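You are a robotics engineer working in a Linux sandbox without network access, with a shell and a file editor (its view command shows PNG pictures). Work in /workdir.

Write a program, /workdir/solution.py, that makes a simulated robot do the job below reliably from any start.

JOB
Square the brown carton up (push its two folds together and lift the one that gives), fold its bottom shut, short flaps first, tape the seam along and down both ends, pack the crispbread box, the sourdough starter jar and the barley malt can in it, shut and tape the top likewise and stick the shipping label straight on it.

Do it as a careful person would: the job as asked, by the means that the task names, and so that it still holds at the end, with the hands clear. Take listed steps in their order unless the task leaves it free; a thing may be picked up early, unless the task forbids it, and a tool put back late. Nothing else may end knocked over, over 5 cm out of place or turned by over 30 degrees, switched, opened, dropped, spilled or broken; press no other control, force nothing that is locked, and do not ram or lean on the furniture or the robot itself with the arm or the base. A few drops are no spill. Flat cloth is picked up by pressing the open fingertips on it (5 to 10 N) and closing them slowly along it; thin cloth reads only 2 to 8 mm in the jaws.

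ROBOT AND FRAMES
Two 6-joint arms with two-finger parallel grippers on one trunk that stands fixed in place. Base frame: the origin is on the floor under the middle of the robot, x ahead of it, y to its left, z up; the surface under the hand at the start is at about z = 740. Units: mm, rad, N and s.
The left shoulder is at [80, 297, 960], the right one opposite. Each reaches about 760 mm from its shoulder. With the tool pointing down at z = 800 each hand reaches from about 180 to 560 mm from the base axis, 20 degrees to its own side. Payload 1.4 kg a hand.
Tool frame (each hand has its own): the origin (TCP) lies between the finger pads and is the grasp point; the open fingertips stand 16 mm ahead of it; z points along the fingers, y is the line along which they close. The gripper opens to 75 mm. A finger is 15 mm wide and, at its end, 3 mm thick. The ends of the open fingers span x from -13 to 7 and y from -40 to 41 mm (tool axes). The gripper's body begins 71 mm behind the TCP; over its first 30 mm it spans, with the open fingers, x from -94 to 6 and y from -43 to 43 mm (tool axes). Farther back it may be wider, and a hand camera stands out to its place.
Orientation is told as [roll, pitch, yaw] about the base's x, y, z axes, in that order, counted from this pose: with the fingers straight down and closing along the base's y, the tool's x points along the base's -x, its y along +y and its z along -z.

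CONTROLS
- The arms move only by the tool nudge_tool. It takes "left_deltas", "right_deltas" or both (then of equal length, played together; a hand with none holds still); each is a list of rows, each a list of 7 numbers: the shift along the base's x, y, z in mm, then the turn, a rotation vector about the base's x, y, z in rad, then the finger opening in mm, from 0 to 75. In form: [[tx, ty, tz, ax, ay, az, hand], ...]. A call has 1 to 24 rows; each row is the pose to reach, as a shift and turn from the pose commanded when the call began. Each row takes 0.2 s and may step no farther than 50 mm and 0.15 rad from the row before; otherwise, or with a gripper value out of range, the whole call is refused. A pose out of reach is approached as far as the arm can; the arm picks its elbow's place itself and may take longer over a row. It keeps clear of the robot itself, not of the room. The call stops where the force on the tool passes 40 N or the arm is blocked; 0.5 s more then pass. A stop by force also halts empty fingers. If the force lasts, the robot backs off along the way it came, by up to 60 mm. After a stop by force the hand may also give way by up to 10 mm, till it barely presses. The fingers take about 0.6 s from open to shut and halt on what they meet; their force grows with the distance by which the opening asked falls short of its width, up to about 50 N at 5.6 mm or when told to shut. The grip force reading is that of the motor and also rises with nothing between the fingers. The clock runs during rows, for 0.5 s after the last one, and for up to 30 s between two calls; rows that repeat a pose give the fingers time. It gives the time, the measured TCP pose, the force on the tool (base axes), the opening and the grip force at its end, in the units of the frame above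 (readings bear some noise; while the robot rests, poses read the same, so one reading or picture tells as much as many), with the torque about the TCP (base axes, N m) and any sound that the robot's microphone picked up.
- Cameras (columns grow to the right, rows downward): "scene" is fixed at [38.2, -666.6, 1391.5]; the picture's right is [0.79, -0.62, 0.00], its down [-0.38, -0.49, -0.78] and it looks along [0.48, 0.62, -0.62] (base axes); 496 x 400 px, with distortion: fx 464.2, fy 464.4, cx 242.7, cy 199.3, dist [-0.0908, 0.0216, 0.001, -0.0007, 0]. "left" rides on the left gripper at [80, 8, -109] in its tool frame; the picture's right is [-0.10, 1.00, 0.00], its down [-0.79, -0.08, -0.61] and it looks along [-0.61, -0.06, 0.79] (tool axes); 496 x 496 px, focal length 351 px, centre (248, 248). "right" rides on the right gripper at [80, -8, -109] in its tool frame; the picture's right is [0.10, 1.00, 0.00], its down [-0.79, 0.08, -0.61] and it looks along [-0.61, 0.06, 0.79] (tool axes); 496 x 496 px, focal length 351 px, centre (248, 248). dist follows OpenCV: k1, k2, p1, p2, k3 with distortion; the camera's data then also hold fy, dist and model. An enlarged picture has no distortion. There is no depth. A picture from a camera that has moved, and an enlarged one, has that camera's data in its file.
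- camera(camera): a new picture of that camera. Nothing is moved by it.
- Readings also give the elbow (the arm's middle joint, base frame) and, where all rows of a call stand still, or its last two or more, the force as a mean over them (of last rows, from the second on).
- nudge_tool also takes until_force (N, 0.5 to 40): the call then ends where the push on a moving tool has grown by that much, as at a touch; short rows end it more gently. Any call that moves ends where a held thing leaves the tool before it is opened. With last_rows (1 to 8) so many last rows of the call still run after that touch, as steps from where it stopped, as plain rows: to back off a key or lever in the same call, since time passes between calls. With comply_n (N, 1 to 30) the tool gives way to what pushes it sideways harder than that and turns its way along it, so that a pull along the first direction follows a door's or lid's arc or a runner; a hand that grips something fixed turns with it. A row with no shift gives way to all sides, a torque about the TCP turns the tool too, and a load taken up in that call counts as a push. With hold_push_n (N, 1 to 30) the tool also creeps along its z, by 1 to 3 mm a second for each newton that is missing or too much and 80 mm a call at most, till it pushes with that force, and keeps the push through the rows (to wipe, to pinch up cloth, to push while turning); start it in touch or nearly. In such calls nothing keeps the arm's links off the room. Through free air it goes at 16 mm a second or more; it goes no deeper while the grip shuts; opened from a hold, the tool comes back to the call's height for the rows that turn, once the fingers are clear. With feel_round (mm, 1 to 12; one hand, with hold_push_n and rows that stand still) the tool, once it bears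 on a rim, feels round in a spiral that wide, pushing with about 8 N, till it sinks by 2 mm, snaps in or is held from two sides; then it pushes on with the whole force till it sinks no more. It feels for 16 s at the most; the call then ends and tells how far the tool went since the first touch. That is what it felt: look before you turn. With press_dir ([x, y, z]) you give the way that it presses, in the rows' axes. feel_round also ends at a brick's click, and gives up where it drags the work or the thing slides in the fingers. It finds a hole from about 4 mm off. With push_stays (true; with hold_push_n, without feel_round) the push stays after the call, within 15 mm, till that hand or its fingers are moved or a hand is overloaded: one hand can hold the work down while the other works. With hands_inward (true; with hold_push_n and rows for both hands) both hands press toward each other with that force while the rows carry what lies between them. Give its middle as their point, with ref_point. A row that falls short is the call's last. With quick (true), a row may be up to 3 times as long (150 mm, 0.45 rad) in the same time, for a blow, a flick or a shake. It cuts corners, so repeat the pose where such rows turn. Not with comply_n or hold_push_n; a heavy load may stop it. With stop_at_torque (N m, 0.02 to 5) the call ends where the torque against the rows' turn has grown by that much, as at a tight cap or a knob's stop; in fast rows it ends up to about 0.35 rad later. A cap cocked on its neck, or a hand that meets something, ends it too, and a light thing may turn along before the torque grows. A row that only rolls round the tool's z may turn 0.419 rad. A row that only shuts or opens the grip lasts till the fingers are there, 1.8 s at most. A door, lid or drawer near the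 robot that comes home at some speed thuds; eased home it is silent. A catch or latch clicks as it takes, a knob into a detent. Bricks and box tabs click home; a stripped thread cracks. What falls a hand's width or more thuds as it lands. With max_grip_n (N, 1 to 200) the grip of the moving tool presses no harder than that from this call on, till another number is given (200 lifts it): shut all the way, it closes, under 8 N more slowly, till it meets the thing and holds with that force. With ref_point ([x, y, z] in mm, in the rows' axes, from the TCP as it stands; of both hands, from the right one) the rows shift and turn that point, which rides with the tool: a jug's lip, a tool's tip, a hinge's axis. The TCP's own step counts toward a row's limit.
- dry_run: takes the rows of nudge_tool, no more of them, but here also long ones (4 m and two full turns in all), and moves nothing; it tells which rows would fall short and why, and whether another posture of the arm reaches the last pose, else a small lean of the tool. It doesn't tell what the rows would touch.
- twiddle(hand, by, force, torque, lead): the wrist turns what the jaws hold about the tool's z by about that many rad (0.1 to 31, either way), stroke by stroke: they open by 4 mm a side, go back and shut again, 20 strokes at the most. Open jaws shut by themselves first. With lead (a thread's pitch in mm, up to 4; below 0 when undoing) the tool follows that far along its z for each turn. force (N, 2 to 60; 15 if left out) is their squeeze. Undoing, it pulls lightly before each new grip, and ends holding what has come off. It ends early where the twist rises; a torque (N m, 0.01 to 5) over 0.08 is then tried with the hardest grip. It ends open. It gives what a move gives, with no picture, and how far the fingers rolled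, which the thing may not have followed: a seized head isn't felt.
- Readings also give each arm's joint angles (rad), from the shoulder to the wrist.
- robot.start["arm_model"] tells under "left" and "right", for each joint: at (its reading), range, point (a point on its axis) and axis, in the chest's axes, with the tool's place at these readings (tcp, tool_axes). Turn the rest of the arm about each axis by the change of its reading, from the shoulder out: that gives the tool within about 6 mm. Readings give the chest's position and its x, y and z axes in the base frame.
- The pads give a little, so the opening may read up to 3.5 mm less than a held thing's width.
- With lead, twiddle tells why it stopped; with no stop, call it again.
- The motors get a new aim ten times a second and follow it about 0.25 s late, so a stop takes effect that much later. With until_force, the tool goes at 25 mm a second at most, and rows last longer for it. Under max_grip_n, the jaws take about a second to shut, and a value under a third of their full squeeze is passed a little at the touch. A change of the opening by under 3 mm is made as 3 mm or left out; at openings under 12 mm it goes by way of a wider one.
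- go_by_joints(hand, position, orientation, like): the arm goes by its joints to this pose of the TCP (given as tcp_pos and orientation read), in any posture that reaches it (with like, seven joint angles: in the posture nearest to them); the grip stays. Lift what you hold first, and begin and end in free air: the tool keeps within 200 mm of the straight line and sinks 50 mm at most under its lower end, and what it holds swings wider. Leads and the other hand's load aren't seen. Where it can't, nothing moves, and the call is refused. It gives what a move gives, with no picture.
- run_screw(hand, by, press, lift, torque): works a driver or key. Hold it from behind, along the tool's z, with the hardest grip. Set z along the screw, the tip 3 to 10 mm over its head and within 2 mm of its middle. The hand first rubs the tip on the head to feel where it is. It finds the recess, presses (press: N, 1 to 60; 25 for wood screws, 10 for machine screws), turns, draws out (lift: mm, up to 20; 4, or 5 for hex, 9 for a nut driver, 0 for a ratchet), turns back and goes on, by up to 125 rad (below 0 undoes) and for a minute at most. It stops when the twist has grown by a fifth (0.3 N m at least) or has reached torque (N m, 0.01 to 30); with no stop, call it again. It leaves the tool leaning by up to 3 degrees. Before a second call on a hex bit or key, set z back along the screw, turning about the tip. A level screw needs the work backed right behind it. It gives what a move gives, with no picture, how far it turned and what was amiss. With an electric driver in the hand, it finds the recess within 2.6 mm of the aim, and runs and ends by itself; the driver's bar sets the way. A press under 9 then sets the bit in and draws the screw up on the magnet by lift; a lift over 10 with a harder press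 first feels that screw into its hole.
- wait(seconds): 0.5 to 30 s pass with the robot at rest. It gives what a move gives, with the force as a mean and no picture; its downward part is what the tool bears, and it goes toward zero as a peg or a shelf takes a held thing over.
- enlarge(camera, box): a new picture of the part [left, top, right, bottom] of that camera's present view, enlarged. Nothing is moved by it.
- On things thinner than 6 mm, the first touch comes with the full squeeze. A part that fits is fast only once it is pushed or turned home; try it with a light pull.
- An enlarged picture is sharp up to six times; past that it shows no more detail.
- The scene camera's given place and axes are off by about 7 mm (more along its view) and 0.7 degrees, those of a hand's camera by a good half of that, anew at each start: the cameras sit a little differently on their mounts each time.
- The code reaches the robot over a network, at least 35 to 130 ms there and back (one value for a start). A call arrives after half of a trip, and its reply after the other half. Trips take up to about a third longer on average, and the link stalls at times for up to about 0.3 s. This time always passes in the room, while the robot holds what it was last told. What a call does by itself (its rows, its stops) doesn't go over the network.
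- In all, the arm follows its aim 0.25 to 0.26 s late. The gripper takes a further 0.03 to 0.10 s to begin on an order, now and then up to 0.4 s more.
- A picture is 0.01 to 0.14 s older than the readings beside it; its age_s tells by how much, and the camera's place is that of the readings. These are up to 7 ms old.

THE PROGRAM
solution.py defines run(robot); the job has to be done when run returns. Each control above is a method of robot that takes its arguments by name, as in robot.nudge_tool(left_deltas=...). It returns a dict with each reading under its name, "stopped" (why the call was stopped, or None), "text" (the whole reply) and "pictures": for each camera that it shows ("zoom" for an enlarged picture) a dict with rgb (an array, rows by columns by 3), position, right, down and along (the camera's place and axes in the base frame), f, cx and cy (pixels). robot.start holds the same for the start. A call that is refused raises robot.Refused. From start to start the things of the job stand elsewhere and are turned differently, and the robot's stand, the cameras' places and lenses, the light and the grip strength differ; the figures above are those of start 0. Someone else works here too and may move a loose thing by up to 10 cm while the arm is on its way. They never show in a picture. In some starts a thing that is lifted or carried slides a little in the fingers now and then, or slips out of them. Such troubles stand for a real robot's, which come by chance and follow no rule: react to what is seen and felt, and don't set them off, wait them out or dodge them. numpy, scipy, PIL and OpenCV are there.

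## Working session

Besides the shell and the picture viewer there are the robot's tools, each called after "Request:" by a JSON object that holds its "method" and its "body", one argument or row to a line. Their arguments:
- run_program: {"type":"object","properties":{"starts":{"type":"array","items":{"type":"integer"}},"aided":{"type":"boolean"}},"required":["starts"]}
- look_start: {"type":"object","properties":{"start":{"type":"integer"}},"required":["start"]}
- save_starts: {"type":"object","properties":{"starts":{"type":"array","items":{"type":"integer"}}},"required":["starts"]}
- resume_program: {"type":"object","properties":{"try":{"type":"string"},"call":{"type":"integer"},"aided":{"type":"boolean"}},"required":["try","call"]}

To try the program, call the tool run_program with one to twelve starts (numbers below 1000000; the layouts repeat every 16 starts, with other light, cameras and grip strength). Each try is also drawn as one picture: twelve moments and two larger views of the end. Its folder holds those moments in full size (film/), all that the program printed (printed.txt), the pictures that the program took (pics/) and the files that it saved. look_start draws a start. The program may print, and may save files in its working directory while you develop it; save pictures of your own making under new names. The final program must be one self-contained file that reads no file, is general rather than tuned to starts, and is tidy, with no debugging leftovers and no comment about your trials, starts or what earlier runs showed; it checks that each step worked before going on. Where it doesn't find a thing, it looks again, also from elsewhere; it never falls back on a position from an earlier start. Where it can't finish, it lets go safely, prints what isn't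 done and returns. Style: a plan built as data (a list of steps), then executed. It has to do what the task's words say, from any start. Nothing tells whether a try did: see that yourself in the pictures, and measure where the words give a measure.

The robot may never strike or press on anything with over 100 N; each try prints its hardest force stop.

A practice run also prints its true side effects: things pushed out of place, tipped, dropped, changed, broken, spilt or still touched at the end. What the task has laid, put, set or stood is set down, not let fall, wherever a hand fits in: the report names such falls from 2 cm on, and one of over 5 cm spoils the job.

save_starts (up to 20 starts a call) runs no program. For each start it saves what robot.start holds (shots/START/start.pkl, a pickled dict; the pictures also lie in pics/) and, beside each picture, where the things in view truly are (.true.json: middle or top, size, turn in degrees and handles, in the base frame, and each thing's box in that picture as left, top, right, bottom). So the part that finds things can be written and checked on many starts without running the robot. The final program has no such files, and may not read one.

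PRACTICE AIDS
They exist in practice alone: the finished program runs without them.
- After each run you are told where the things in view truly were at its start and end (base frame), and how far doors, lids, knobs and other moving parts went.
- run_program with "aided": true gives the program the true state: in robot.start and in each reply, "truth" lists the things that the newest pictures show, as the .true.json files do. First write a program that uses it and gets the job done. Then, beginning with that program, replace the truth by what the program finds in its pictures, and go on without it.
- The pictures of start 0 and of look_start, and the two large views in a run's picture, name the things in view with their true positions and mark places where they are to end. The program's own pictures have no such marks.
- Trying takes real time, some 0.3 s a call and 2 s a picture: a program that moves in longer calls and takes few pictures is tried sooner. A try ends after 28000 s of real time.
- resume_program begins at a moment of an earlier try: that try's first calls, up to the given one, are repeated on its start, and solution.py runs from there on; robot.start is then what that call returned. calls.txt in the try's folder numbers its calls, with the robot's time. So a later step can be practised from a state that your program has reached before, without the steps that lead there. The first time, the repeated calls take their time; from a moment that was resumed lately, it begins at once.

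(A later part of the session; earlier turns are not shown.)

```bash
cd /workdir && awk '/== step 7/,0' runs/107_start109/log.txt | cut -c1-220 | head -70
```

```text
== step 7 after call 185 clock 333.8 real 590 fetch the tape gun for the bottom
[187]  r tip=[429.1 -89.2 1010.0] e=[-1.4 -2.0 -1.0] eR=[-0.4 -0.0 0.2] F=[6.9 1.4 2.7] gap=59.9
[190] see tape gun [599.0 -300.3 769.0] yaw -7.7 | err [3.0 -0.3 0.0] yaw -8.0 tilt 0 m=0.67 moved 0
[191]  r tip=[492.9 -303.1 760.6] e=[-1.2 1.4 0.0] eR=[0.1 0.2 -0.0] F=[-4.3 0.8 2.9] gap=59.9
[192]  r tip=[493.7 -303.6 760.9] e=[-0.4 0.9 0.3] eR=[0.2 0.1 0.2] F=[-4.6 1.3 2.4] gap=21.8
[194]  r tip=[494.3 -304.4 762.0] e=[0.1 0.0 0.4] eR=[0.1 0.0 0.3] F=[-0.9 1.1 -6.7] gap=21.8
[195]  r tip=[504.2 -304.2 845.8] e=[9.5 0.2 9.7] eR=[0.1 -2.6 0.3] F=[0.5 0.6 -6.7] gap=21.8
   fits [np.float64(0.74), np.float64(0.75), np.float64(0.46), 0, np.float64(0.41), np.float64(0.74)]
[197] in right tape gun [607.3 -299.1 850.0] yaw -7.4 | err [5.3 0.9 -2.0] yaw -7.0 tilt 1 my tilt 0.7 grip at [-113.8 -18.3 5.9] change [6.9 0.0 6.0] [-0.0 3.2 -0.0] m=0.75 doubt [1.6 1.4 0.2] gap 21.8
[200]  l tip=[229.9 321.1 948.5] e=[-8.5 -3.0 -0.6] eR=[-0.5 1.3 -0.0] F=[1.0 -1.4 0.4] gap=59.9
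   fits [np.float64(0.87), np.float64(0.62), np.float64(0.87), np.float64(0.33), np.float64(0.65), np.float64(0.87)]
[205] in right tape gun [486.0 -145.0 1073.4] yaw -2.5 | err [2.0 -2.0 0.4] yaw -3.0 tilt 89 my tilt 88.8 grip at [-114.1 -18.3 3.3] change [-4.7 -0.0 -5.4] [-0.0 -2.3 -0.0] m=0.87 doubt [1.7 1.2 0.3] gap 21.8
[206]  l tip=[441.0 -159.0 1089.2] e=[1.7 0.7 -4.7] eR=[0.3 0.1 0.2] F=[-4.3 4.9 -1.0] gap=59.9
[207]  l tip=[438.7 -160.0 1094.9] e=[-0.7 -0.2 0.9] eR=[-0.0 0.2 0.4] F=[0.4 1.1 -3.2] gap=59.9
[208]  l tip=[438.4 -160.0 1093.8] e=[-1.0 -0.2 -0.2] eR=[0.1 0.5 0.5] F=[2.1 1.2 -0.1] gap=21.8
  [210] >> stopped in row 1 (left hand): the arm was blocked; the commanded pose is now the measured one
[213]  l tip=[440.6 -160.7 1090.1] e=[1.3 -0.9 -3.8] eR=[0.1 -0.1 0.2] F=[-6.0 2.7 -3.5] gap=21.8
[213]  r tip=[400.6 -134.5 1130.6] e=[-0.7 0.6 1.7] eR=[0.0 -0.6 0.3] F=[-2.3 1.5 2.0] gap=21.8
[214]  r tip=[402.4 -135.5 1129.5] e=[1.1 -0.4 0.7] eR=[0.0 -0.6 0.2] F=[-0.8 0.6 1.9] gap=59.8
[215]  r tip=[375.0 -191.6 1161.9] e=[4.1 -1.4 2.4] eR=[0.3 -1.0 -0.5] F=[-2.7 3.1 -3.5] gap=59.8
== step 8 after call 215 clock 380.9 real 691 tape the bottom
  [218] >> stopped in row 2 (left hand): the arm was blocked; the commanded pose is now the measured one
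  [219] >> stopped in row 3 (left hand): the arm was blocked; the commanded pose is now the measured one
TROUBLE 8 Trouble('stopped in row 3 (left hand): the arm was blocked') after_stop:494 < run:477 < run_stages:2658 < go:1334 < approach:1654 < tape:2191
[219]  true [450.3 27.9 866.0] ex[-85 -53   0] ey[   0    0 -100] yaw -148.1 fold 87 bbf=53 fbf=51 lbf=95 rbf=95
Could not tape the bottom: stopped in row 3 (left hand): the arm was blocked.
== recover after call 219
[220]  r tip=[372.0 -191.7 1161.3] e=[-0.1 0.2 0.1] eR=[0.0 -0.0 0.1] F=[0.2 0.8 -0.4] gap=59.8
[221]  r tip=[373.1 -192.2 1199.8] e=[1.0 -0.3 -1.5] eR=[-0.1 -0.3 0.1] F=[-4.2 2.1 -3.5] gap=59.8
  [224] >> stopped in row 2 (left hand): the arm was blocked; the commanded pose is now the measured one
  [225] >> stopped in row 3 (left hand): the arm was blocked; the commanded pose is now the measured one
[225]  l tip=[443.8 -144.8 1055.9] e=[0.4 -0.4 3.0] eR=[-0.3 -0.6 -0.1] F=[0.1 -0.6 -1.9] gap=21.8
Could not fetch the tape gun for the bottom: stopped in row 3 (left hand): the arm was blocked.
== recover after call 225
[226]  r tip=[372.2 -192.4 1201.6] e=[0.1 -0.3 0.0] eR=[0.0 -0.0 -0.0] F=[0.2 1.6 -0.7] gap=59.8
[227]  r tip=[373.0 -191.9 1240.8] e=[0.9 0.2 -0.8] eR=[-0.1 -0.3 0.2] F=[-2.5 2.9 -5.0] gap=59.8
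  [228] >> stopped in row 2 (left hand): the arm was blocked; the commanded pose is now the measured one
  [229] >> stopped in row 3 (left hand): the arm was blocked; the commanded pose is now the measured one
[229]  l tip=[440.2 -141.2 1044.4] e=[0.5 -0.4 2.8] eR=[-0.3 -0.6 -0.1] F=[-0.2 0.7 -2.8] gap=21.8
Could not fetch the tape gun for the bottom: stopped in row 3 (left hand): the arm was blocked.
== recover after call 229
[230]  r tip=[372.4 -192.0 1242.7] e=[0.1 -0.2 0.1] eR=[0.0 -0.0 -0.0] F=[-1.6 0.7 -2.7] gap=59.8
  [231] >> stopped in row 2 (left hand): the arm was blocked; the commanded pose is now the measured one
  [232] >> stopped in row 3 (left hand): the arm was blocked; the commanded pose is now the measured one
[232]  l tip=[436.6 -137.5 1033.6] e=[0.5 -0.5 2.7] eR=[-0.3 -0.5 -0.1] F=[0.7 0.4 -1.9] gap=21.8
Could not fetch the tape gun for the bottom: stopped in row 3 (left hand): the arm was blocked.
== step 99 after call 232 clock 403.3 real 740 END FAILED
```

View /workdir/runs/107_start109/film.png

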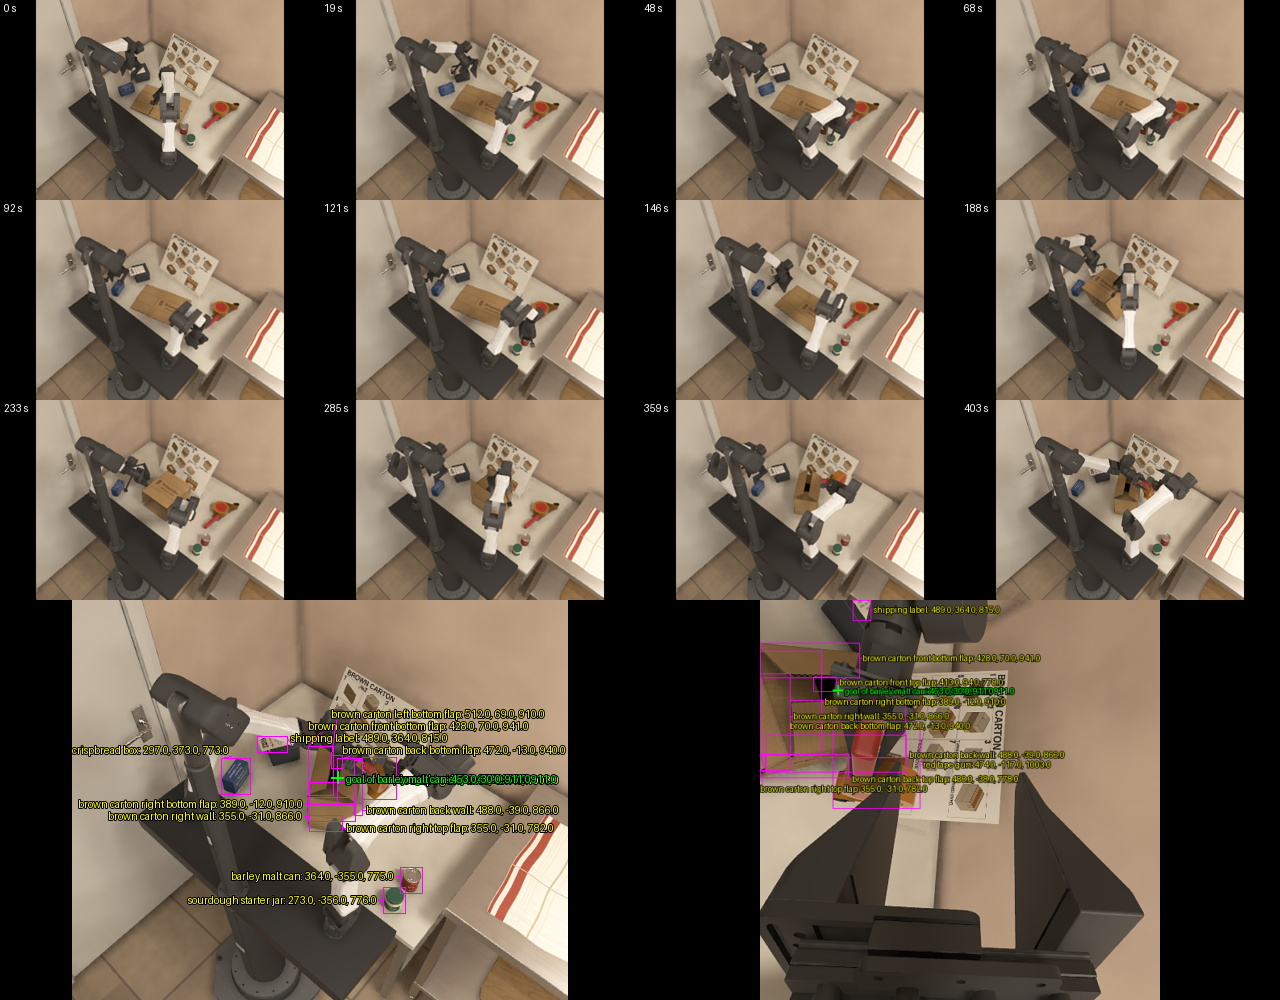

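```bash
cd /workdir; wc -l src/*.py; cat src/20_arms.py
```

```text
   249 src/10_geometry.py
   418 src/20_arms.py
   321 src/30_vision.py
   212 src/40_things.py
   266 src/50_bench.py
   133 src/60_goods.py
   282 src/70_carton.py
   169 src/75_flaps.py
   173 src/80_tape.py
    89 src/85_pack.py
   109 src/87_label.py
   104 src/90_plan.py
  2525 total


# ---------------------------------------------------------------- moving the arms

STIFFNESS = vec(80, 80, 80, 10, 10, 10)
FRICTION = vec(6.5, 11, 17.5, 21.5, 19.5, 15.5) / 1000
LOAD_FRICTION = vec(0, 1.7, 0, 0, 0, 0) / 1000
SAG = vec(0, 0.55, 0.45, 0, 0, 0) / 1000
FLEX = vec(0, 0.8, 0.6, 5, 9, 9) / 1000
PLAY = vec(3, 0.8, 0.6, 2.1, 3, 2.5) / 1000
MOST_LEAD = 0.52
FULL_GRIP = 200
NO_FORCE = np.zeros(3)
# Unknown errors. For each arm: six joint zeros, its foot's shift and turn, its camera's shift and turn.
ERROR_SLOT = {'left': slice(0, 18), 'right': slice(18, 36), 'scene': slice(36, 42)}
ERROR_SIZE = np.r_[2 * [0.015, 0.015, 0.015, 0.05, 0.035, 0.04, 2, 2, 2, 0.004, 0.004, 0.001,
                        3, 3, 3, 0.006, 0.006, 0.006], 5, 5, 5, 0.008, 0.008, 0.008]


def first_errors():
    """The errors to start from and their covariance; the joint zeros cancel at the middle of the work space."""
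    errors, mixing = np.zeros(len(ERROR_SIZE)), np.eye(len(ERROR_SIZE))
    for hand in HANDS:
        at = ERROR_SLOT[hand].start
        errors[at + 8], errors[at + 10] = -3.0, -0.015
        middle = joints_for(hand, Pose((375, 250 * SIDE[hand], 900), DOWN))[0]
        mixing[at + 6:at + 9, at:at + 6] = -jacobian(hand, middle)[:3]
    return errors, mixing @ np.diag(ERROR_SIZE ** 2) @ mixing.T


def displaced(pose, error):
    return Pose(pose.p + error[:3], from_rotvec(error[3:]) @ pose.R)


def footing(hand, errors):
    """How the whole arm is displaced."""
    return displaced(Pose(FOOT[hand]), errors[ERROR_SLOT[hand]][6:12]) * Pose(-FOOT[hand])


def true_tool(hand, q, errors):
    return footing(hand, errors) * tool_at(hand, q + errors[ERROR_SLOT[hand]][:6])


class Trouble(Exception):
    """A step has not worked."""


class Way:
    """A pose that a hand passes, with its finger gap there and the force that it gives at the tool point `at`."""

    def __init__(self, pose, gap=None, force=NO_FORCE, at=TIP, pace=35.0, rest=0):
        self.pose, self.gap, self.force, self.at, self.pace, self.rest = pose, gap, force, at, pace, rest

    def toward(self, other, share, gap):
        weights = vec((1 - share) * norm(self.force), share * norm(other.force)) + 1e-9
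        return Way(self.pose.toward(other.pose, share), gap, self.force + share * (other.force - self.force),
                   weights @ [self.at, other.at] / weights.sum())


class Load:
    """What a hand carries: its weight, its middle of mass and balls that cover it, in tool axes."""

    def __init__(self, weight=0.0, middle=NO_FORCE, balls=()):
        self.weight, self.middle, self.balls = weight, middle, np.reshape(balls, (-1, 4))


class Arms:
    """Moves both hands to true poses, allowing for the joints' errors, friction and give."""

    def __init__(self, robot):
        self.robot = robot
        self.reply = robot.start
        self.errors, self.doubt = first_errors()
        self.load = {hand: Load() for hand in HANDS}
        self.gap = {hand: float(np.clip(self.reply[hand + '_finger_gap'], 0, 75)) for hand in HANDS}
        self.sent, self.goal, self.drag, self.trim = {}, {}, {}, {}
        self.most_grip = dict.fromkeys(HANDS, FULL_GRIP)
        self.adrift = set()
        self.heard = ''
        for hand in HANDS:
            self.take_stock(hand)

    def take_stock(self, hand):
        """The hand is commanded to where it is."""
        self.sent[hand] = self.reading(hand)
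        self.drag[hand], self.trim[hand] = np.zeros(6), np.zeros(6)
        self.goal[hand] = Way(self.sent[hand])
        self.goal[hand] = Way(self.pose(hand), None, -self.load[hand].weight * Z, self.load[hand].middle)

    def call(self, control, **arguments):
        reply = getattr(self.robot, control)(**arguments)
        if 'left_tcp_pos' in reply:
            self.reply = reply
        if control not in ('camera', 'enlarge'):
            self.heard += ' '.join(re.findall(r'heard: (.*)', reply['text'])) + ' '
        return reply

    def reading(self, hand):
        angles = Rotation.from_euler('xyz', self.reply[hand + '_orientation'])
        return Pose(self.reply[hand + '_tcp_pos'], angles.as_matrix() @ DOWN)

    def opening(self, hand):
        return self.reply[hand + '_finger_gap']

    def force(self, hand):
        return np.array(self.reply[hand + '_wrist_force'], float)

    def effort(self, hand, q, way):
        """Joint torques for the load and the push; a push is kept below what would count as a blocked arm."""
        load, push = self.load[hand], joint_torques(hand, q, way.force, way.at)
        if norm(way.force) > 15:
            push /= max(1.0, norm(jacobian(hand, q)[3:] @ (push / STIFFNESS)) / MOST_LEAD)
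        return joint_torques(hand, q, load.weight * Z, load.middle) + push

    def give(self, hand, way):
        """How far the command has to lie beyond the pose for the load and the push."""
        q = joints_for(hand, way.pose)[0]
        return jacobian(hand, q)[:3] @ (self.effort(hand, q, way) / STIFFNESS)

    def bent_joints(self, hand):
        """The joint angles as read, with the links' bend but without the zeros' errors."""
        q = joints_for(hand, self.reading(hand))[0]
        return q - FLEX * (own_weight(hand, q) + self.effort(hand, q, self.goal[hand])) - PLAY * self.drag[hand]

    def pose(self, hand):
        return true_tool(hand, self.bent_joints(hand), self.errors)

    def joints(self, hand, pose):
        return joints_for(hand, footing(hand, self.errors).inv() * pose)

    def room(self, hand, pose):
        return self.joints(hand, pose)[1]

    def tip(self, hand):
        return self.pose(hand)(TIP)

    def aim(self, hand):
        return self.goal[hand].pose

    def miss(self, hand):
        return norm(self.tip(hand) - self.aim(hand)(TIP))

    def on_tool(self, hand, gap=None):
        gap = max(self.gap[hand], self.opening(hand)) if gap is None else gap
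        return np.vstack([hand_balls(hand, gap), self.load[hand].balls])

    def command_for(self, hand, q, way, drag):
        effort, weight = self.effort(hand, q, way), own_weight(hand, q)
        q = (q - self.errors[ERROR_SLOT[hand]][:6] + self.trim[hand] + FLEX * (weight + effort) + SAG * weight
             + effort / STIFFNESS + drag * (FRICTION + LOAD_FRICTION * np.abs(weight + effort) + PLAY))
        return np.clip(q, JOINT_RANGE[:, 0] + 0.01, JOINT_RANGE[:, 1] - 0.01)

    def spread(self, stages):
        """Cuts stages (each a dict of hand: Way) into short steps."""
        last, gaps, steps = dict(self.goal), dict(self.gap), []
        for stage in stages:
            count = 1
            for hand, way in stage.items():
                shift, angle = last[hand].pose.gap_to(way.pose)
                push = norm(self.give(hand, way) - self.give(hand, Way(way.pose, None, last[hand].force, last[hand].at)))
                count = max(count, math.ceil(max(shift / way.pace, angle / min(0.13, 0.04 + way.pace / 400), push / 22) - 0.01))
                gaps[hand] = gaps[hand] if way.gap is None else way.gap
            for i in range(count + max(way.rest for way in stage.values())):
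                share = min(1.0, (i + 1) / count)
                steps.append({hand: last[hand].toward(way, share, gaps[hand]) for hand, way in stage.items()})
            last.update(stage)
        return steps

    def first_of(self, steps):
        """As many steps as one call takes: a push that grows much within a call would count as a blocked arm."""
        before = {hand: self.give(hand, self.goal[hand]) for hand in HANDS}
        for count, step in enumerate(steps[1:24], 1):
            if any(norm(self.give(hand, way) - before[hand]) > 36 for hand, way in step.items()):
                return steps[:count]
        return steps[:24]

    def rows_for(self, steps):
        """For each row and each hand that it moves: the pose to command, the Way and the joints' drag."""
        sent, drag, rows = dict(self.sent), dict(self.drag), []
        joints = {hand: self.joints(hand, self.aim(hand))[0] for hand in HANDS}
        for number, step in enumerate(steps):
            wanted, count = {}, 1
            for hand, way in step.items():
                q, room = self.joints(hand, way.pose)
                if room < -0.2:
                    raise Trouble(f'the {hand} hand cannot reach {way.pose.p.round()}')
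                drag[hand] = np.clip(drag[hand] + (q - joints[hand]) / 0.002, -1, 1)
                joints[hand] = q
                wanted[hand] = tool_at(hand, self.command_for(hand, q, way, drag[hand]))
                shift, angle = sent[hand].gap_to(wanted[hand])
                count = max(count, math.ceil(max(shift / 49, angle / 0.147)))
            rows += [(number, {hand: (sent[hand].toward(wanted[hand], (i + 1) / count), step[hand], drag[hand])
                               for hand in step}) for i in range(count)]
            sent.update(wanted)
        return rows

    def deltas(self, hand, rows):
        """The hand's rows for the robot, and its state after each of them."""
        sent, way = self.sent[hand], self.goal[hand]
        states = [(sent, Way(way.pose, self.gap[hand], way.force, way.at), self.drag[hand])]
        for _, row in rows:
            states.append(row.get(hand, states[-1]))
        return [[*map(float, pose.p - sent.p), *map(float, rotvec(pose.R @ sent.R.T)), float(way.gap)]
                for pose, way, _ in states[1:]], states

    def run(self, *stages, **options):
        """Takes the hands through the stages."""
        steps, shortfalls = self.spread(stages), 0
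        while steps:
            rows = self.rows_for(self.first_of(steps))
            while len(rows) > 24:
                rows = [row for row in rows if row[0] < rows[24][0]] or rows[:24]
            moves = {hand: self.deltas(hand, rows) for hand in HANDS if any(hand in row for _, row in rows)}
            reply = self.call('nudge_tool', **{hand + '_deltas': move[0] for hand, move in moves.items()}, **options)
            short = {hand: (int(row), float(by)) for hand, row, by in
                     re.findall(r'(\w+) hand out of reach.*?row (\d+).*?short by ([\d.]+)', reply['text'])}
            last = [int(row) for row in re.findall(r'row (\d+)', reply['stopped'] or '')]
            last = min(last + [row for row, _ in short.values()] + [len(rows)])
            for hand, (_, states) in moves.items():
                self.sent[hand], self.goal[hand], self.drag[hand] = states[last]
                self.gap[hand] = self.goal[hand].gap
                if hand in short:
                    step = states[last - 1][0].gap_to(self.sent[hand])[0]
                    self.sent[hand] = self.sent[hand].toward(states[last - 1][0], short[hand][1] / max(step, short[hand][1], 1))
                    self.adrift.add(hand)
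            steps = steps[rows[last - 1][0] + 1:]
            if reply['stopped']:
                steps = self.after_stop(reply['stopped'], shortfalls, steps)
            shortfalls += bool(short or reply['stopped'])
            if shortfalls > 6:
                raise Trouble('the arms cannot go that way')

    def after_stop(self, reason, shortfalls, steps):
        """A stop leaves both hands commanded to where they are. Gives the steps that take them back to their goals and on.

        Card that leaves the fingers is no trouble, nor is an arm that lags once. A push that makes it lag is eased.
        """
        goals = dict(self.goal)
        for hand in HANDS:
            self.take_stock(hand)
        self.adrift.update(HANDS)
        loaded = any(self.load[hand].weight and f'{hand} hand' in reason for hand in HANDS)
        pushing = [hand for hand in HANDS if norm(goals[hand].force) > 10 and f'{hand} hand' in reason and 'blocked' in reason]
        if not ('left the tool' in reason and not loaded or 'blocked' in reason and shortfalls < (4 if pushing else 1)):
            raise Trouble(reason.split(';')[0])
        goals, *steps = [{hand: Way(way.pose, way.gap, way.force * (0.9 if hand in pushing else 1), way.at, way.pace, way.rest)
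                          for hand, way in step.items()} for step in [goals] + steps]
        return self.spread([goals]) + steps

    def grip(self, hands, gap, width=0.0, force=FULL_GRIP):
        """Sets the fingers, and waits till they are there, have met something that wide or stand still."""
        limit = {'max_grip_n': force} if any(self.most_grip[hand] != force for hand in hands) else {}
        self.most_grip.update(dict.fromkeys(hands, force))
        for _ in range(5):
            before = {hand: self.opening(hand) for hand in hands}
            self.run({hand: Way(way.pose, gap, way.force, way.at, rest=2) for hand, way in self.goal.items() if hand in hands}, **limit)
            if all(abs(self.opening(hand) - gap) < width + 2 or abs(self.opening(hand) - before[hand]) < 0.5 for hand in hands):
                break

    def ease_off(self):
        """Ends all pushes, and draws the hands a little away from where they work."""
        for hand in sorted(HANDS, key=lambda hand: self.load[hand].weight):
            pose, along = self.pose(hand), self.pose(hand).R[:, 2]
            self.run({hand: Way(pose, pace=15, rest=1)})
            if self.load[hand].balls.size:
                shifts = [100 * Z, 50 * Z]
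            else:
                shifts = [35 * Z - 60 * along, -60 * along, 40 * Z, -25 * along]
                if self.opening(hand) > self.gap[hand] + 1.5:
                    self.grip([hand], min(75.0, self.opening(hand) + 35))
            reachable = [pose.shifted(shift) for shift in shifts if self.room(hand, pose.shifted(shift)) > 0.03]
            self.run(*[{hand: Way(away, pace=12)} for away in reachable[:1]])

    def settle(self, *hands):
        """In free air: takes out the error that the joints' friction has left."""
        for _ in range(2):
            hands = [hand for hand in hands if self.miss(hand) > 2]
            for hand in hands:
                miss = self.joints(hand, self.aim(hand))[0] - self.joints(hand, self.pose(hand))[0]
                miss = np.where(np.abs(miss) > 0.0025, miss, 0).clip(-0.02, 0.02)
                self.trim[hand] = self.trim[hand] + np.where(miss * self.drag[hand] < 0, miss / 2, miss)
                self.drag[hand] = np.where(miss, np.sign(miss), self.drag[hand])
            if hands:
                self.run({hand: Way(self.aim(hand), rest=1) for hand in hands})

    def regain(self):
        """In free air: makes sure again of the commanded pose after rows that fell short."""
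        for hand in sorted(self.adrift):
            self.take_stock(hand)
            pose = self.sent[hand]
            try:
                self.call('go_by_joints', hand=hand, position=list(map(float, pose.p)),
                          orientation=list(map(float, Rotation.from_matrix(pose.R @ DOWN).as_euler('xyz'))),
                          like=list(map(float, self.reply[hand + '_joint angles'])))
            except self.robot.Refused:
                continue
            self.adrift.discard(hand)


# ---------------------------------------------------------------- free ways through the room

BODY = [(Pose((45, 0, 780)), vec(115, 425, 88)), (Pose((30, 0, 880)), vec(70, 400, 25))] \
    + [(Pose(FOOT[hand]), vec(62, 62, 60)) for hand in HANDS]
HOME = {hand: Pose((235, 325 * SIDE[hand], 965), down(-12 * SIDE[hand], 3)) for hand in HANDS}


def block(pose, low, high):
    """A box as its middle's pose and its half sizes."""
    return pose * Pose((vec(*low) + high) / 2), (vec(*high) - low) / 2


def off_block(middles, radii, pose, half):
    out = np.abs(pose.inv()(middles)) - half
    return (np.linalg.norm(np.maximum(out, 0), axis=-1) + np.minimum(out.max(-1), 0) - radii).min(-1)


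def off_balls(middles, radii, others, other_radii):
    apart = np.linalg.norm(middles[..., :, None, :] - others[..., None, :, :], axis=-1)
    return (apart - radii[:, None] - other_radii).min((-1, -2))


def joint_line(stations):
    """Joint angles in small steps through the stations."""
    line = [stations[0]]
    for start, end in zip(stations, stations[1:]):
        count = max(1, math.ceil(np.max(np.abs(end - start) / vec(0.07, 0.07, 0.07, 0.1, 0.1, 0.12))))
        line += [start + (end - start) * (i + 1) / count for i in range(count)]
    return np.array(line)


class Router:
    """Finds ways for the hands that keep clear of the blocks, the robot's body and each other."""

    MARGIN = 22.0
    ARM_MARGIN = 18.0

    def __init__(self, arms, blocks):
        self.arms, self.blocks = arms, blocks

    def clearance(self, hand, q, other=None, gap=None):
        """Free distance (mm) at joint angles q; `other` are the other arm's."""
        on_tool = self.arms.on_tool(hand, gap)
        middles, radii = arm_balls(hand, q, on_tool)
        n = len(on_tool)
        free = [off_block(middles, radii, *b) for b in self.blocks]
        free += [off_block(middles[..., :n, :], radii[:n], *b) for b in BODY]
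        free.append(off_balls(middles[..., :n, :], radii[:n], middles[..., n:n + 7, :], radii[n:n + 7]))
        if other is not None:
            others = arm_balls(OTHER[hand], other, self.arms.on_tool(OTHER[hand]))
            free.append(off_balls(middles, radii, *others) - self.ARM_MARGIN)
        return np.min(free, 0)

    def between(self, joints):
        """Free distance (mm) between the two arms at these joint angles."""
        return off_balls(*[part for hand, q in joints.items() for part in arm_balls(hand, q, self.arms.on_tool(hand))])

    def shortfall(self, hand, line, other):
        """By how much a line comes nearer to things than the margin, or than its own ends do."""
        free = self.clearance(hand, line, other)
        tips = arm_chain(hand, line)[2]
        wanted = np.full(len(line), self.MARGIN)
        for end in (0, -1):
            wanted = np.minimum(wanted, free[end] - 2 + 0.2 * np.linalg.norm(tips - tips[end], axis=1))
        return float(np.max(wanted - free))

    def line(self, hand, start, end, other=None):
        def raised(q, height):
            pose = tool_at(hand, q)
            for shift in (height * Z, height * Z - 0.3 * height * pose.R[:, 2], -height * pose.R[:, 2]):
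                if self.arms.room(hand, pose.shifted(shift)) > 0.03:
                    return joints_for(hand, pose.shifted(shift))[0]
            return np.clip(q - vec(0, height / 400, 0, 0, 0, 0), *JOINT_RANGE.T)

        firsts = [[]] + [[raised(start, height)] for height in (50, 110, 180)]
        lasts = [[]] + [[raised(end, height)] for height in (50, 110, 180)]
        dice = np.random.default_rng(0)
        middles = [[], [joints_for(hand, HOME[hand])[0]]]
        middles += [[np.clip((start + end) / 2 - vec(0, 0.2, 0, 0, 0, 0) + dice.normal(0, 0.35, 6),
                             JOINT_RANGE[:, 0] + 0.1, JOINT_RANGE[:, 1] - 0.1)] for _ in range(25)]
        lines = sorted((joint_line([start] + a + b + c + [end]) for a in firsts for b in middles for c in lasts),
                       key=len)
        best = None
        for line in lines:
            short = self.shortfall(hand, line, other)
            if best is None or short < best[0]:
                best = short, line
            if short <= 0:
                break
        return best

    def stages(self, targets, pace):
        """Stages that bring the hands to their target poses: together if that is safe, else in turn."""
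        starts = {hand: joints_for(hand, self.arms.aim(hand))[0] for hand in HANDS}
        ends = {hand: joints_for(hand, pose)[0] for hand, pose in targets.items()}
        for hand, pose in targets.items():
            if self.arms.room(hand, pose) < -0.15:
                raise Trouble(f'the {hand} hand cannot reach {pose.p.round()}')
        plans = []
        if len(targets) == 2:
            lines = {hand: self.line(hand, starts[hand], ends[hand])[1] for hand in HANDS}
            shares = np.linspace(0, 1, max(len(line) for line in lines.values()))
            lines = {hand: np.column_stack([np.interp(shares, np.linspace(0, 1, len(line)), q) for q in line.T])
                     for hand, line in lines.items()}
            plans.append((max(self.shortfall(hand, lines[hand], lines[OTHER[hand]]) for hand in HANDS),
                          [{hand: lines[hand][i] for hand in HANDS} for i in range(1, len(shares))]))
        for order in itertools.permutations(targets):
            if not plans or min(short for short, _ in plans) > 0:
                now, worst, plan = dict(starts), -math.inf, []
                for hand in order:
                    if plan:
                        worst = max(worst, min(self.between(starts), self.between(ends), 40.0) - self.between(now))
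                    short, line = self.line(hand, starts[hand], ends[hand], now[OTHER[hand]])
                    now[hand], worst, plan = ends[hand], max(worst, short), plan + [{hand: q} for q in line[1:]]
                plans.append((worst, plan))
        short, plan = min(plans, key=lambda p: p[0])
        if short > self.MARGIN:
            raise Trouble('there is no free way for the hands')
        return [{hand: Way(tool_at(hand, q), pace=pace) for hand, q in step.items()} for step in plan]
```

```bash
cd /workdir; cat src/80_tape.py; cat src/90_plan.py
```

```text
# ---------------------------------------------------------------- the tape gun

GUN_GRIP = {'right': Pose((-115, HANDLE_Y, 3), tool_axes(vec(sin(35), 0, -cos(35)), -X)),
            'left': Pose((-50, HANDLE_Y, 0), tool_axes(vec(sin(10), 0, cos(10)), X))}
HANDOVER = placed(vec(420, -140, 1110), turn(Y, 45) @ turn(X, 90), vec(-75, HANDLE_Y, 0))


def hand_over(bench, giver):
    """The other hand takes the gun by its handle from the opposite side."""
    arms, taker = bench.arms, OTHER[giver]
    bench.go({giver: HANDOVER * bench.held[giver].pose.inv()}, pace=25)
    bench.go({taker: Way(backed_off(HANDOVER * GUN_GRIP[taker], 70), 60)})
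    gun = bench.look_in_hand(giver, HANDS)
    crowding = 68 - abs(gun.pose.inv().p[0] - GUN_GRIP[taker].p[0])
    shift = np.clip(crowding, 0, 3 if taker == 'left' else 22) * SIDE[taker] * X
    grip = arms.pose(giver) * gun.pose * GUN_GRIP[taker].shifted(shift)
    arms.run({taker: Way(backed_off(grip, 35), pace=15)}, {taker: Way(grip, pace=10, rest=1)})
    arms.settle(taker)
    arms.grip([taker], 0, GUN.width)
    taken = bench.grips(taker, GUN)
    if taken:
        bench.hold(taker, gun, arms.pose(taker).inv() * arms.pose(giver) * gun.pose)
        bench.release(giver)
        arms.run({hand: Way(arms.aim(hand)) for hand in HANDS})
    arms.grip(bench.free, 60)
    arms.run({hand: Way(backed_off(arms.aim(hand), 70), pace=15) for hand in bench.free})
    if not taken:
        raise Trouble('the fingers have missed the tape gun')


def pick_gun(bench):
    bench.go({'left': HOME['left']})
    take(bench, 'right', bench.things[GUN.name], GUN_GRIP['right'], 60)
    bench.lift('right', 75)
    bench.look_in_hand('right', ['right'])


def put_gun_back(bench):
    def astray(leeway):
        shift, angle = bench.things[GUN.name].pose.gap_to(home)
        return max(shift, 100 * angle) > leeway

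    if 'left' in bench.held:
        hand_over(bench, 'left')
        bench.go({'left': HOME['left']})
    home = bench.homes[GUN.name]
    for leeway in (25, 32):
        if not bench.held and astray(leeway):
            pick_gun(bench)
        if bench.held:
            bench.go({'right': home.shifted(45 * Z) * bench.held['right'].pose.inv()}, pace=25)
            bench.arms.run({'right': Way(home.shifted(22 * Z) * bench.look_in_hand('right', ['right']).pose.inv(), pace=8)})
            set_down(bench, 'right', home, 60)
            bench.look(bench.things[GUN.name], ['right'])
    if astray(42):
        raise Trouble('the tape gun is not back in its place')


def fetch_gun(bench):
    """The right hand picks the gun up and gives it to the left one, once the carton stands ready."""
    if 'right' in bench.held or not at_site(bench):
        put_gun_back(bench)
        bring_round(bench)
    if not bench.held:
        pick_gun(bench)
        hand_over(bench, 'right')


# The roller's middle is that far from the lid's middle when it is on an end wall, and that high when it is on the lid.
ON_END, ON_LID, TAIL = LONG / 2 + CARD + 12, 12.0, 46.0
GUN_TILT = ((-100, -20, 60, 100, ON_END, ON_END + 45), (-84, -96, -115, -127, -135, -122))


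class Stroke:
    """Runs the gun's roller up the far end, along the seam and down the near end, in the lid's axes.

    The arm gives so much that a hard-pressed roller would shoot round the edges, so it eases off there.
    """

    def __init__(self, bench):
        self.arms, self.lid, self.gun = bench.arms, bench.carton.lid(), bench.held['left'].pose
        self.torn = False

    def way(self, along, height, forward=0.0, downward=0.0, pace=8):
        R = self.lid.R @ turn(Y, -np.interp(along, *GUN_TILT)) @ turn(X, -90)
        return Way(placed(self.lid((along, 0, height)), R, ROLLER) * self.gun.inv(), None,
                   self.lid.R @ vec(forward, 0, -downward), self.gun(ROLLER), pace)

    def roll(self, *stations):
        """Takes the roller through the stations and tells how far along and how high it then is."""
        self.arms.run(*[{'left': self.way(*station)} for station in stations])
        return self.lid.inv()((self.arms.pose('left') * self.gun)(ROLLER))[::2]

    def begin(self):
        along, _ = self.roll((-ON_END - 14, -TAIL, 0, 0, 15), (-ON_END - 3, -TAIL, 0, 0, 4), (-ON_END, -TAIL, 5.5))
        if abs(along + ON_END) > 20:
            raise Trouble('the roller does not find the far end')
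        self.lid = self.lid * Pose((along + ON_END) * X)
        self.roll((-ON_END, -10, 5.5), (-ON_END - 2, -8), (-ON_END - 2, 8), (12 - ON_END, ON_LID + 9), (-101, ON_LID + 4, 0, 0, 4))
        if 'rip' not in self.arms.heard:
            raise Trouble('the tape does not take on the far end')
        if self.roll((-101, ON_LID, 0, 7), (-85, ON_LID, 0.8, 7))[0] < -105:
            raise Trouble('the roller does not come onto the lid')
        self.along_lid(-60, -28)

    def along_lid(self, *stations):
        along, height = self.roll(*[(along, ON_LID, 0.8, 7) for along in stations])
        if abs(along - stations[-1]) > 25 or abs(height - ON_LID) > 20:
            raise Trouble('the roller does not run along the lid')

    def finish(self):
        self.roll((103, ON_LID, 0.8, 5.5))
        for beyond in range(3, 25, 3):
            along, height = self.roll((ON_END + beyond, -14, 0, 0, 4))
            if along > ON_END:
                break
        else:
            raise Trouble('the roller does not come over the near edge')
        self.roll((ON_END + 4, min(height, -17), 0, 0, 4), (ON_END, min(height, -17), -5.5), (ON_END, -TAIL, -5.5))
        self.torn = 'snap' in self.arms.heard
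        self.roll((ON_END + 15, -TAIL), (ON_END + 40, 0, 0, 0, 15), (ON_END + 45, 75, 0, 0, 15))


def straddling(carton, height, gap, force=0.0, pace=5):
    """The Way that has the right hand's open fingertips on both long flaps."""
    lid = carton.lid()
    return {'right': Way(placed(lid((66, 0, height + 2)), down(lid.yaw + 180, 40)), gap, -force * Z, pace=pace)}


def pinning(carton, height, force=0.0, pace=10):
    """The Way that has the right hand's closed fingertips on the lid, beside the tape."""
    lid = carton.lid()
    return {'right': Way(placed(lid((-5, 58, height + 2)), down(lid.yaw + 158, 20, 40)), 0, -force * Z, pace=pace)}


def tape(bench):
    """The right hand keeps the flaps shut, and later the carton still, while the left one lays the tape."""
    arms = bench.arms
    approach(bench, lambda carton: [{**straddling(carton, 75, 66), 'left': Stroke(bench).way(-ON_END - 25, 50)}])
    bench.look_in_hand('left', ['right'])
    carton, stroke = bench.carton, Stroke(bench)
    arms.run(*[straddling(carton, *station) for station in ((42, 66, 0, 12), (25, 62, 8), (8, 54, 14), (0, 50, 22))])
    if arms.tip('right')[2] > carton.lid().p[2] + 12:
        raise Trouble('the flaps do not shut')
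    bench.put(carton.with_flaps(range(4), 90))
    arms.heard = ''
    stroke.begin()
    arms.run(straddling(carton, 0, 50), straddling(carton, 40, 50, pace=15))
    bench.go({'right': Way(HOME['right'], 0)})
    stroke.along_lid(20, 60, 92)
    bench.go(pinning(carton, 40))
    arms.run(pinning(carton, 6), pinning(carton, 0, 18, 4))
    stroke.finish()
    arms.run(pinning(carton, 0), pinning(carton, 40))
    bench.go({'right': HOME['right']})
    if stroke.torn:
        raise Trouble('the tape has torn on the way')


def check_tape(bench):
    """The flaps stay shut, and tape shows along the seam and down the near end, wherever these are in view."""
    carton = bench.inspect()

    def shades(view, strip):
        spots = [[(along, across, height) for across in (-12, -6, 6, 12)] for along, height in strip]
        return bench.eyes.shade([view], carton.lid()(spots), 'orange').mean(1)

    seam = np.fmax.reduce([shades(view, [(along, 1) for along in range(-90, 91, 10)]) for view in bench.sights])
    end = shades(bench.sights[-1], [(LONG / 2 + CARD, -drop) for drop in (15, 25, 35)])
    if carton.upper_flaps.min() < 80 or np.sum(seam < 0.5) > 2 or np.all(end < 0.4):
        raise Trouble('the seam is not taped from end to end')


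# ---------------------------------------------------------------- the plan

# A step that fails is tried again, beginning `back` steps before it. The job goes on without a step that is not `needed`.
Step = collections.namedtuple('Step', 'name action arguments back needed', defaults=({}, 0, True))
TRIES = 4


def taping(end):
    return [Step(f'fetch the tape gun for the {end}', fetch_gun),
            Step(f'tape the {end}', tape, back=1),
            Step(f'put the tape gun back after the {end}', put_gun_back, needed=end != 'top'),
            Step(f'check the tape on the {end}', check_tape, back=3)]


def clear_hands(bench):
    bench.go(HOME)


PLAN = [
    Step('find the things', survey),
    Step('clear a place for the carton', clear_place),
    Step('lay the carton ready', lay_ready),
    Step('square the carton up', square_up, back=1),
    Step('stand the carton bottom up', tumble, dict(end_up=BOTTOM), back=1),
    Step('fold the short bottom flaps', fold_short_flaps),
    Step('fold the long bottom flaps', fold_long_flaps),
    *taping('bottom'),
    Step('stand the carton upright', tumble, dict(end_up=TOP)),
    Step('pack the jar', pack, dict(good=JAR, hand='right', lean=42, entry=(69, 5, 0), place=(72, 15))),
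    Step('push the jar into the corner', corner_jar),
    Step('pack the can', pack, dict(good=CAN, hand='right', lean=37, entry=(69, -24, 0), place=(56, -20)), back=1),
    Step('pack the crispbread', pack, dict(good=CRISPBREAD, hand='left', lean=16, shift=-33, entry=(-18, 0, -90), place=(-4, 0))),
    Step('fold the top flaps', fold_top_flaps),
    *taping('top'),
    Step('lay the label on the carton', lay_label),
    Step('press the label down', press_label, back=1),
    Step('clear the hands', clear_hands),
]


def recover(bench):
    """After a mishap: frees the hands, and finds out where the carton is and what has slipped from the fingers."""
    arms = bench.arms
    for hand, thing in list(bench.held.items()):
        if thing.weight and not bench.grips(hand, thing):
            bench.release(hand)
            bench.lost[thing.name] = arms.tip(hand)
    arms.ease_off()
    for hand, thing in list(bench.held.items()):
        if thing.name in [good.name for good in GOODS]:
            carry_to(bench, hand, bench.homes[thing.name])
    if bench.ends is not None:
        bench.inspect()
    for name, place in list(bench.lost.items()):
        if name != GUN.name and is_in_carton(bench, RESTINGS[name][0], place):
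            bench.packed.add(name)
        elif not bench.retrieve(name):
            raise Trouble(f'the {name} is not to be seen')
        del bench.lost[name]


def carry_out(bench, plan, mishaps):
    """Works through the plan, and gives the steps that are not done."""
    number, failures, skipped, upset = 0, collections.Counter(), [], False
    while number < len(plan):
        step = plan[number]
        try:
            if upset:
                recover(bench)
            upset = False
            step.action(bench, **step.arguments)
            number += 1
        except mishaps as mishap:
            print(f'Could not {step.name}: {mishap}.')
            failures[number] += 1
            if failures[number] < TRIES:
                number -= step.back * (not upset)
            elif step.needed or bench.held:
                break
            else:
                skipped.append(step)
                bench.lost.clear()
                number += 1
            upset = True
    return skipped + plan[number:]


def put_tool_down(bench):
    if any(thing.name == GUN.name for thing in bench.held.values()):
        put_gun_back(bench)


def run(robot):
    bench, mishaps = Bench(robot), (Trouble, robot.Refused, ValueError, LookupError)
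    left = carry_out(bench, PLAN, mishaps)
    if left:
        for action in (recover, put_tool_down, clear_hands):
            with contextlib.suppress(*mishaps):
                action(bench)
        print('Not done:', '; '.join(step.name for step in left))
    else:
        print('The carton is packed, taped and labelled.')
```

```bash
cd /workdir; ls runs/107_start109 | head -50; sed -n 195,240p runs/107_start109/calls.txt | cut -c1-260; grep -n -i "blocked" runs/107_start109/log.txt | cut -c1-400
```

```text
calls.txt
film
film.png
find047_jar.pkl
log.txt
pics
printed.txt
see032.jpg
see044.jpg
see047.jpg
see051.jpg
see063.jpg
see067.jpg
see078.jpg
see082.jpg
see087.jpg
see096.jpg
see101.jpg
see116.jpg
see121.jpg
see126.jpg
see131.jpg
see139.jpg
see144.jpg
see152.jpg
see157.jpg
see163.jpg
see168.jpg
see185.jpg
see190.jpg
see197.jpg
see205.jpg
solution.py
step0.pkl
step1.pkl
step2.pkl
step3.pkl
step4.pkl
step5.pkl
step6.pkl
step7.pkl
step8.pkl
step99.pkl
195 349.8 s nudge_tool
196 349.8 s camera
197 349.9 s enlarge
198 354.4 s nudge_tool
199 358.6 s nudge_tool
200 360.0 s nudge_tool
201 365.5 s nudge_tool
202 368.1 s nudge_tool
203 368.1 s camera
204 368.2 s camera
205 368.3 s enlarge
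206 371.0 s nudge_tool
207 372.0 s nudge_tool
208 373.4 s nudge_tool
209 374.3 s nudge_tool
210 375.6 s nudge_tool
211 376.3 s nudge_tool
212 377.1 s nudge_tool
213 377.9 s nudge_tool
214 379.3 s nudge_tool
215 380.9 s nudge_tool
216 381.7 s go_by_joints
217 382.5 s go_by_joints
218 384.7 s nudge_tool
219 386.5 s nudge_tool
220 387.5 s nudge_tool
221 388.9 s nudge_tool
222 389.6 s nudge_tool
223 390.4 s nudge_tool
224 391.9 s nudge_tool
225 393.6 s nudge_tool
226 394.6 s nudge_tool
227 396.0 s nudge_tool
228 397.5 s nudge_tool
229 399.1 s nudge_tool
230 400.1 s nudge_tool
231 401.6 s nudge_tool
232 403.3 s nudge_tool
137:  [210] >> stopped in row 1 (left hand): the arm was blocked; the commanded pose is now the measured one
143:  [218] >> stopped in row 2 (left hand): the arm was blocked; the commanded pose is now the measured one
144:  [219] >> stopped in row 3 (left hand): the arm was blocked; the commanded pose is now the measured one
145:TROUBLE 8 Trouble('stopped in row 3 (left hand): the arm was blocked') after_stop:494 < run:477 < run_stages:2658 < go:1334 < approach:1654 < tape:2191
147:Could not tape the bottom: stopped in row 3 (left hand): the arm was blocked.
151:  [224] >> stopped in row 2 (left hand): the arm was blocked; the commanded pose is now the measured one
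152:  [225] >> stopped in row 3 (left hand): the arm was blocked; the commanded pose is now the measured one
154:Could not fetch the tape gun for the bottom: stopped in row 3 (left hand): the arm was blocked.
158:  [228] >> stopped in row 2 (left hand): the arm was blocked; the commanded pose is now the measured one
159:  [229] >> stopped in row 3 (left hand): the arm was blocked; the commanded pose is now the measured one
161:Could not fetch the tape gun for the bottom: stopped in row 3 (left hand): the arm was blocked.
164:  [231] >> stopped in row 2 (left hand): the arm was blocked; the commanded pose is now the measured one
165:  [232] >> stopped in row 3 (left hand): the arm was blocked; the commanded pose is now the measured one
167:Could not fetch the tape gun for the bottom: stopped in row 3 (left hand): the arm was blocked.
```

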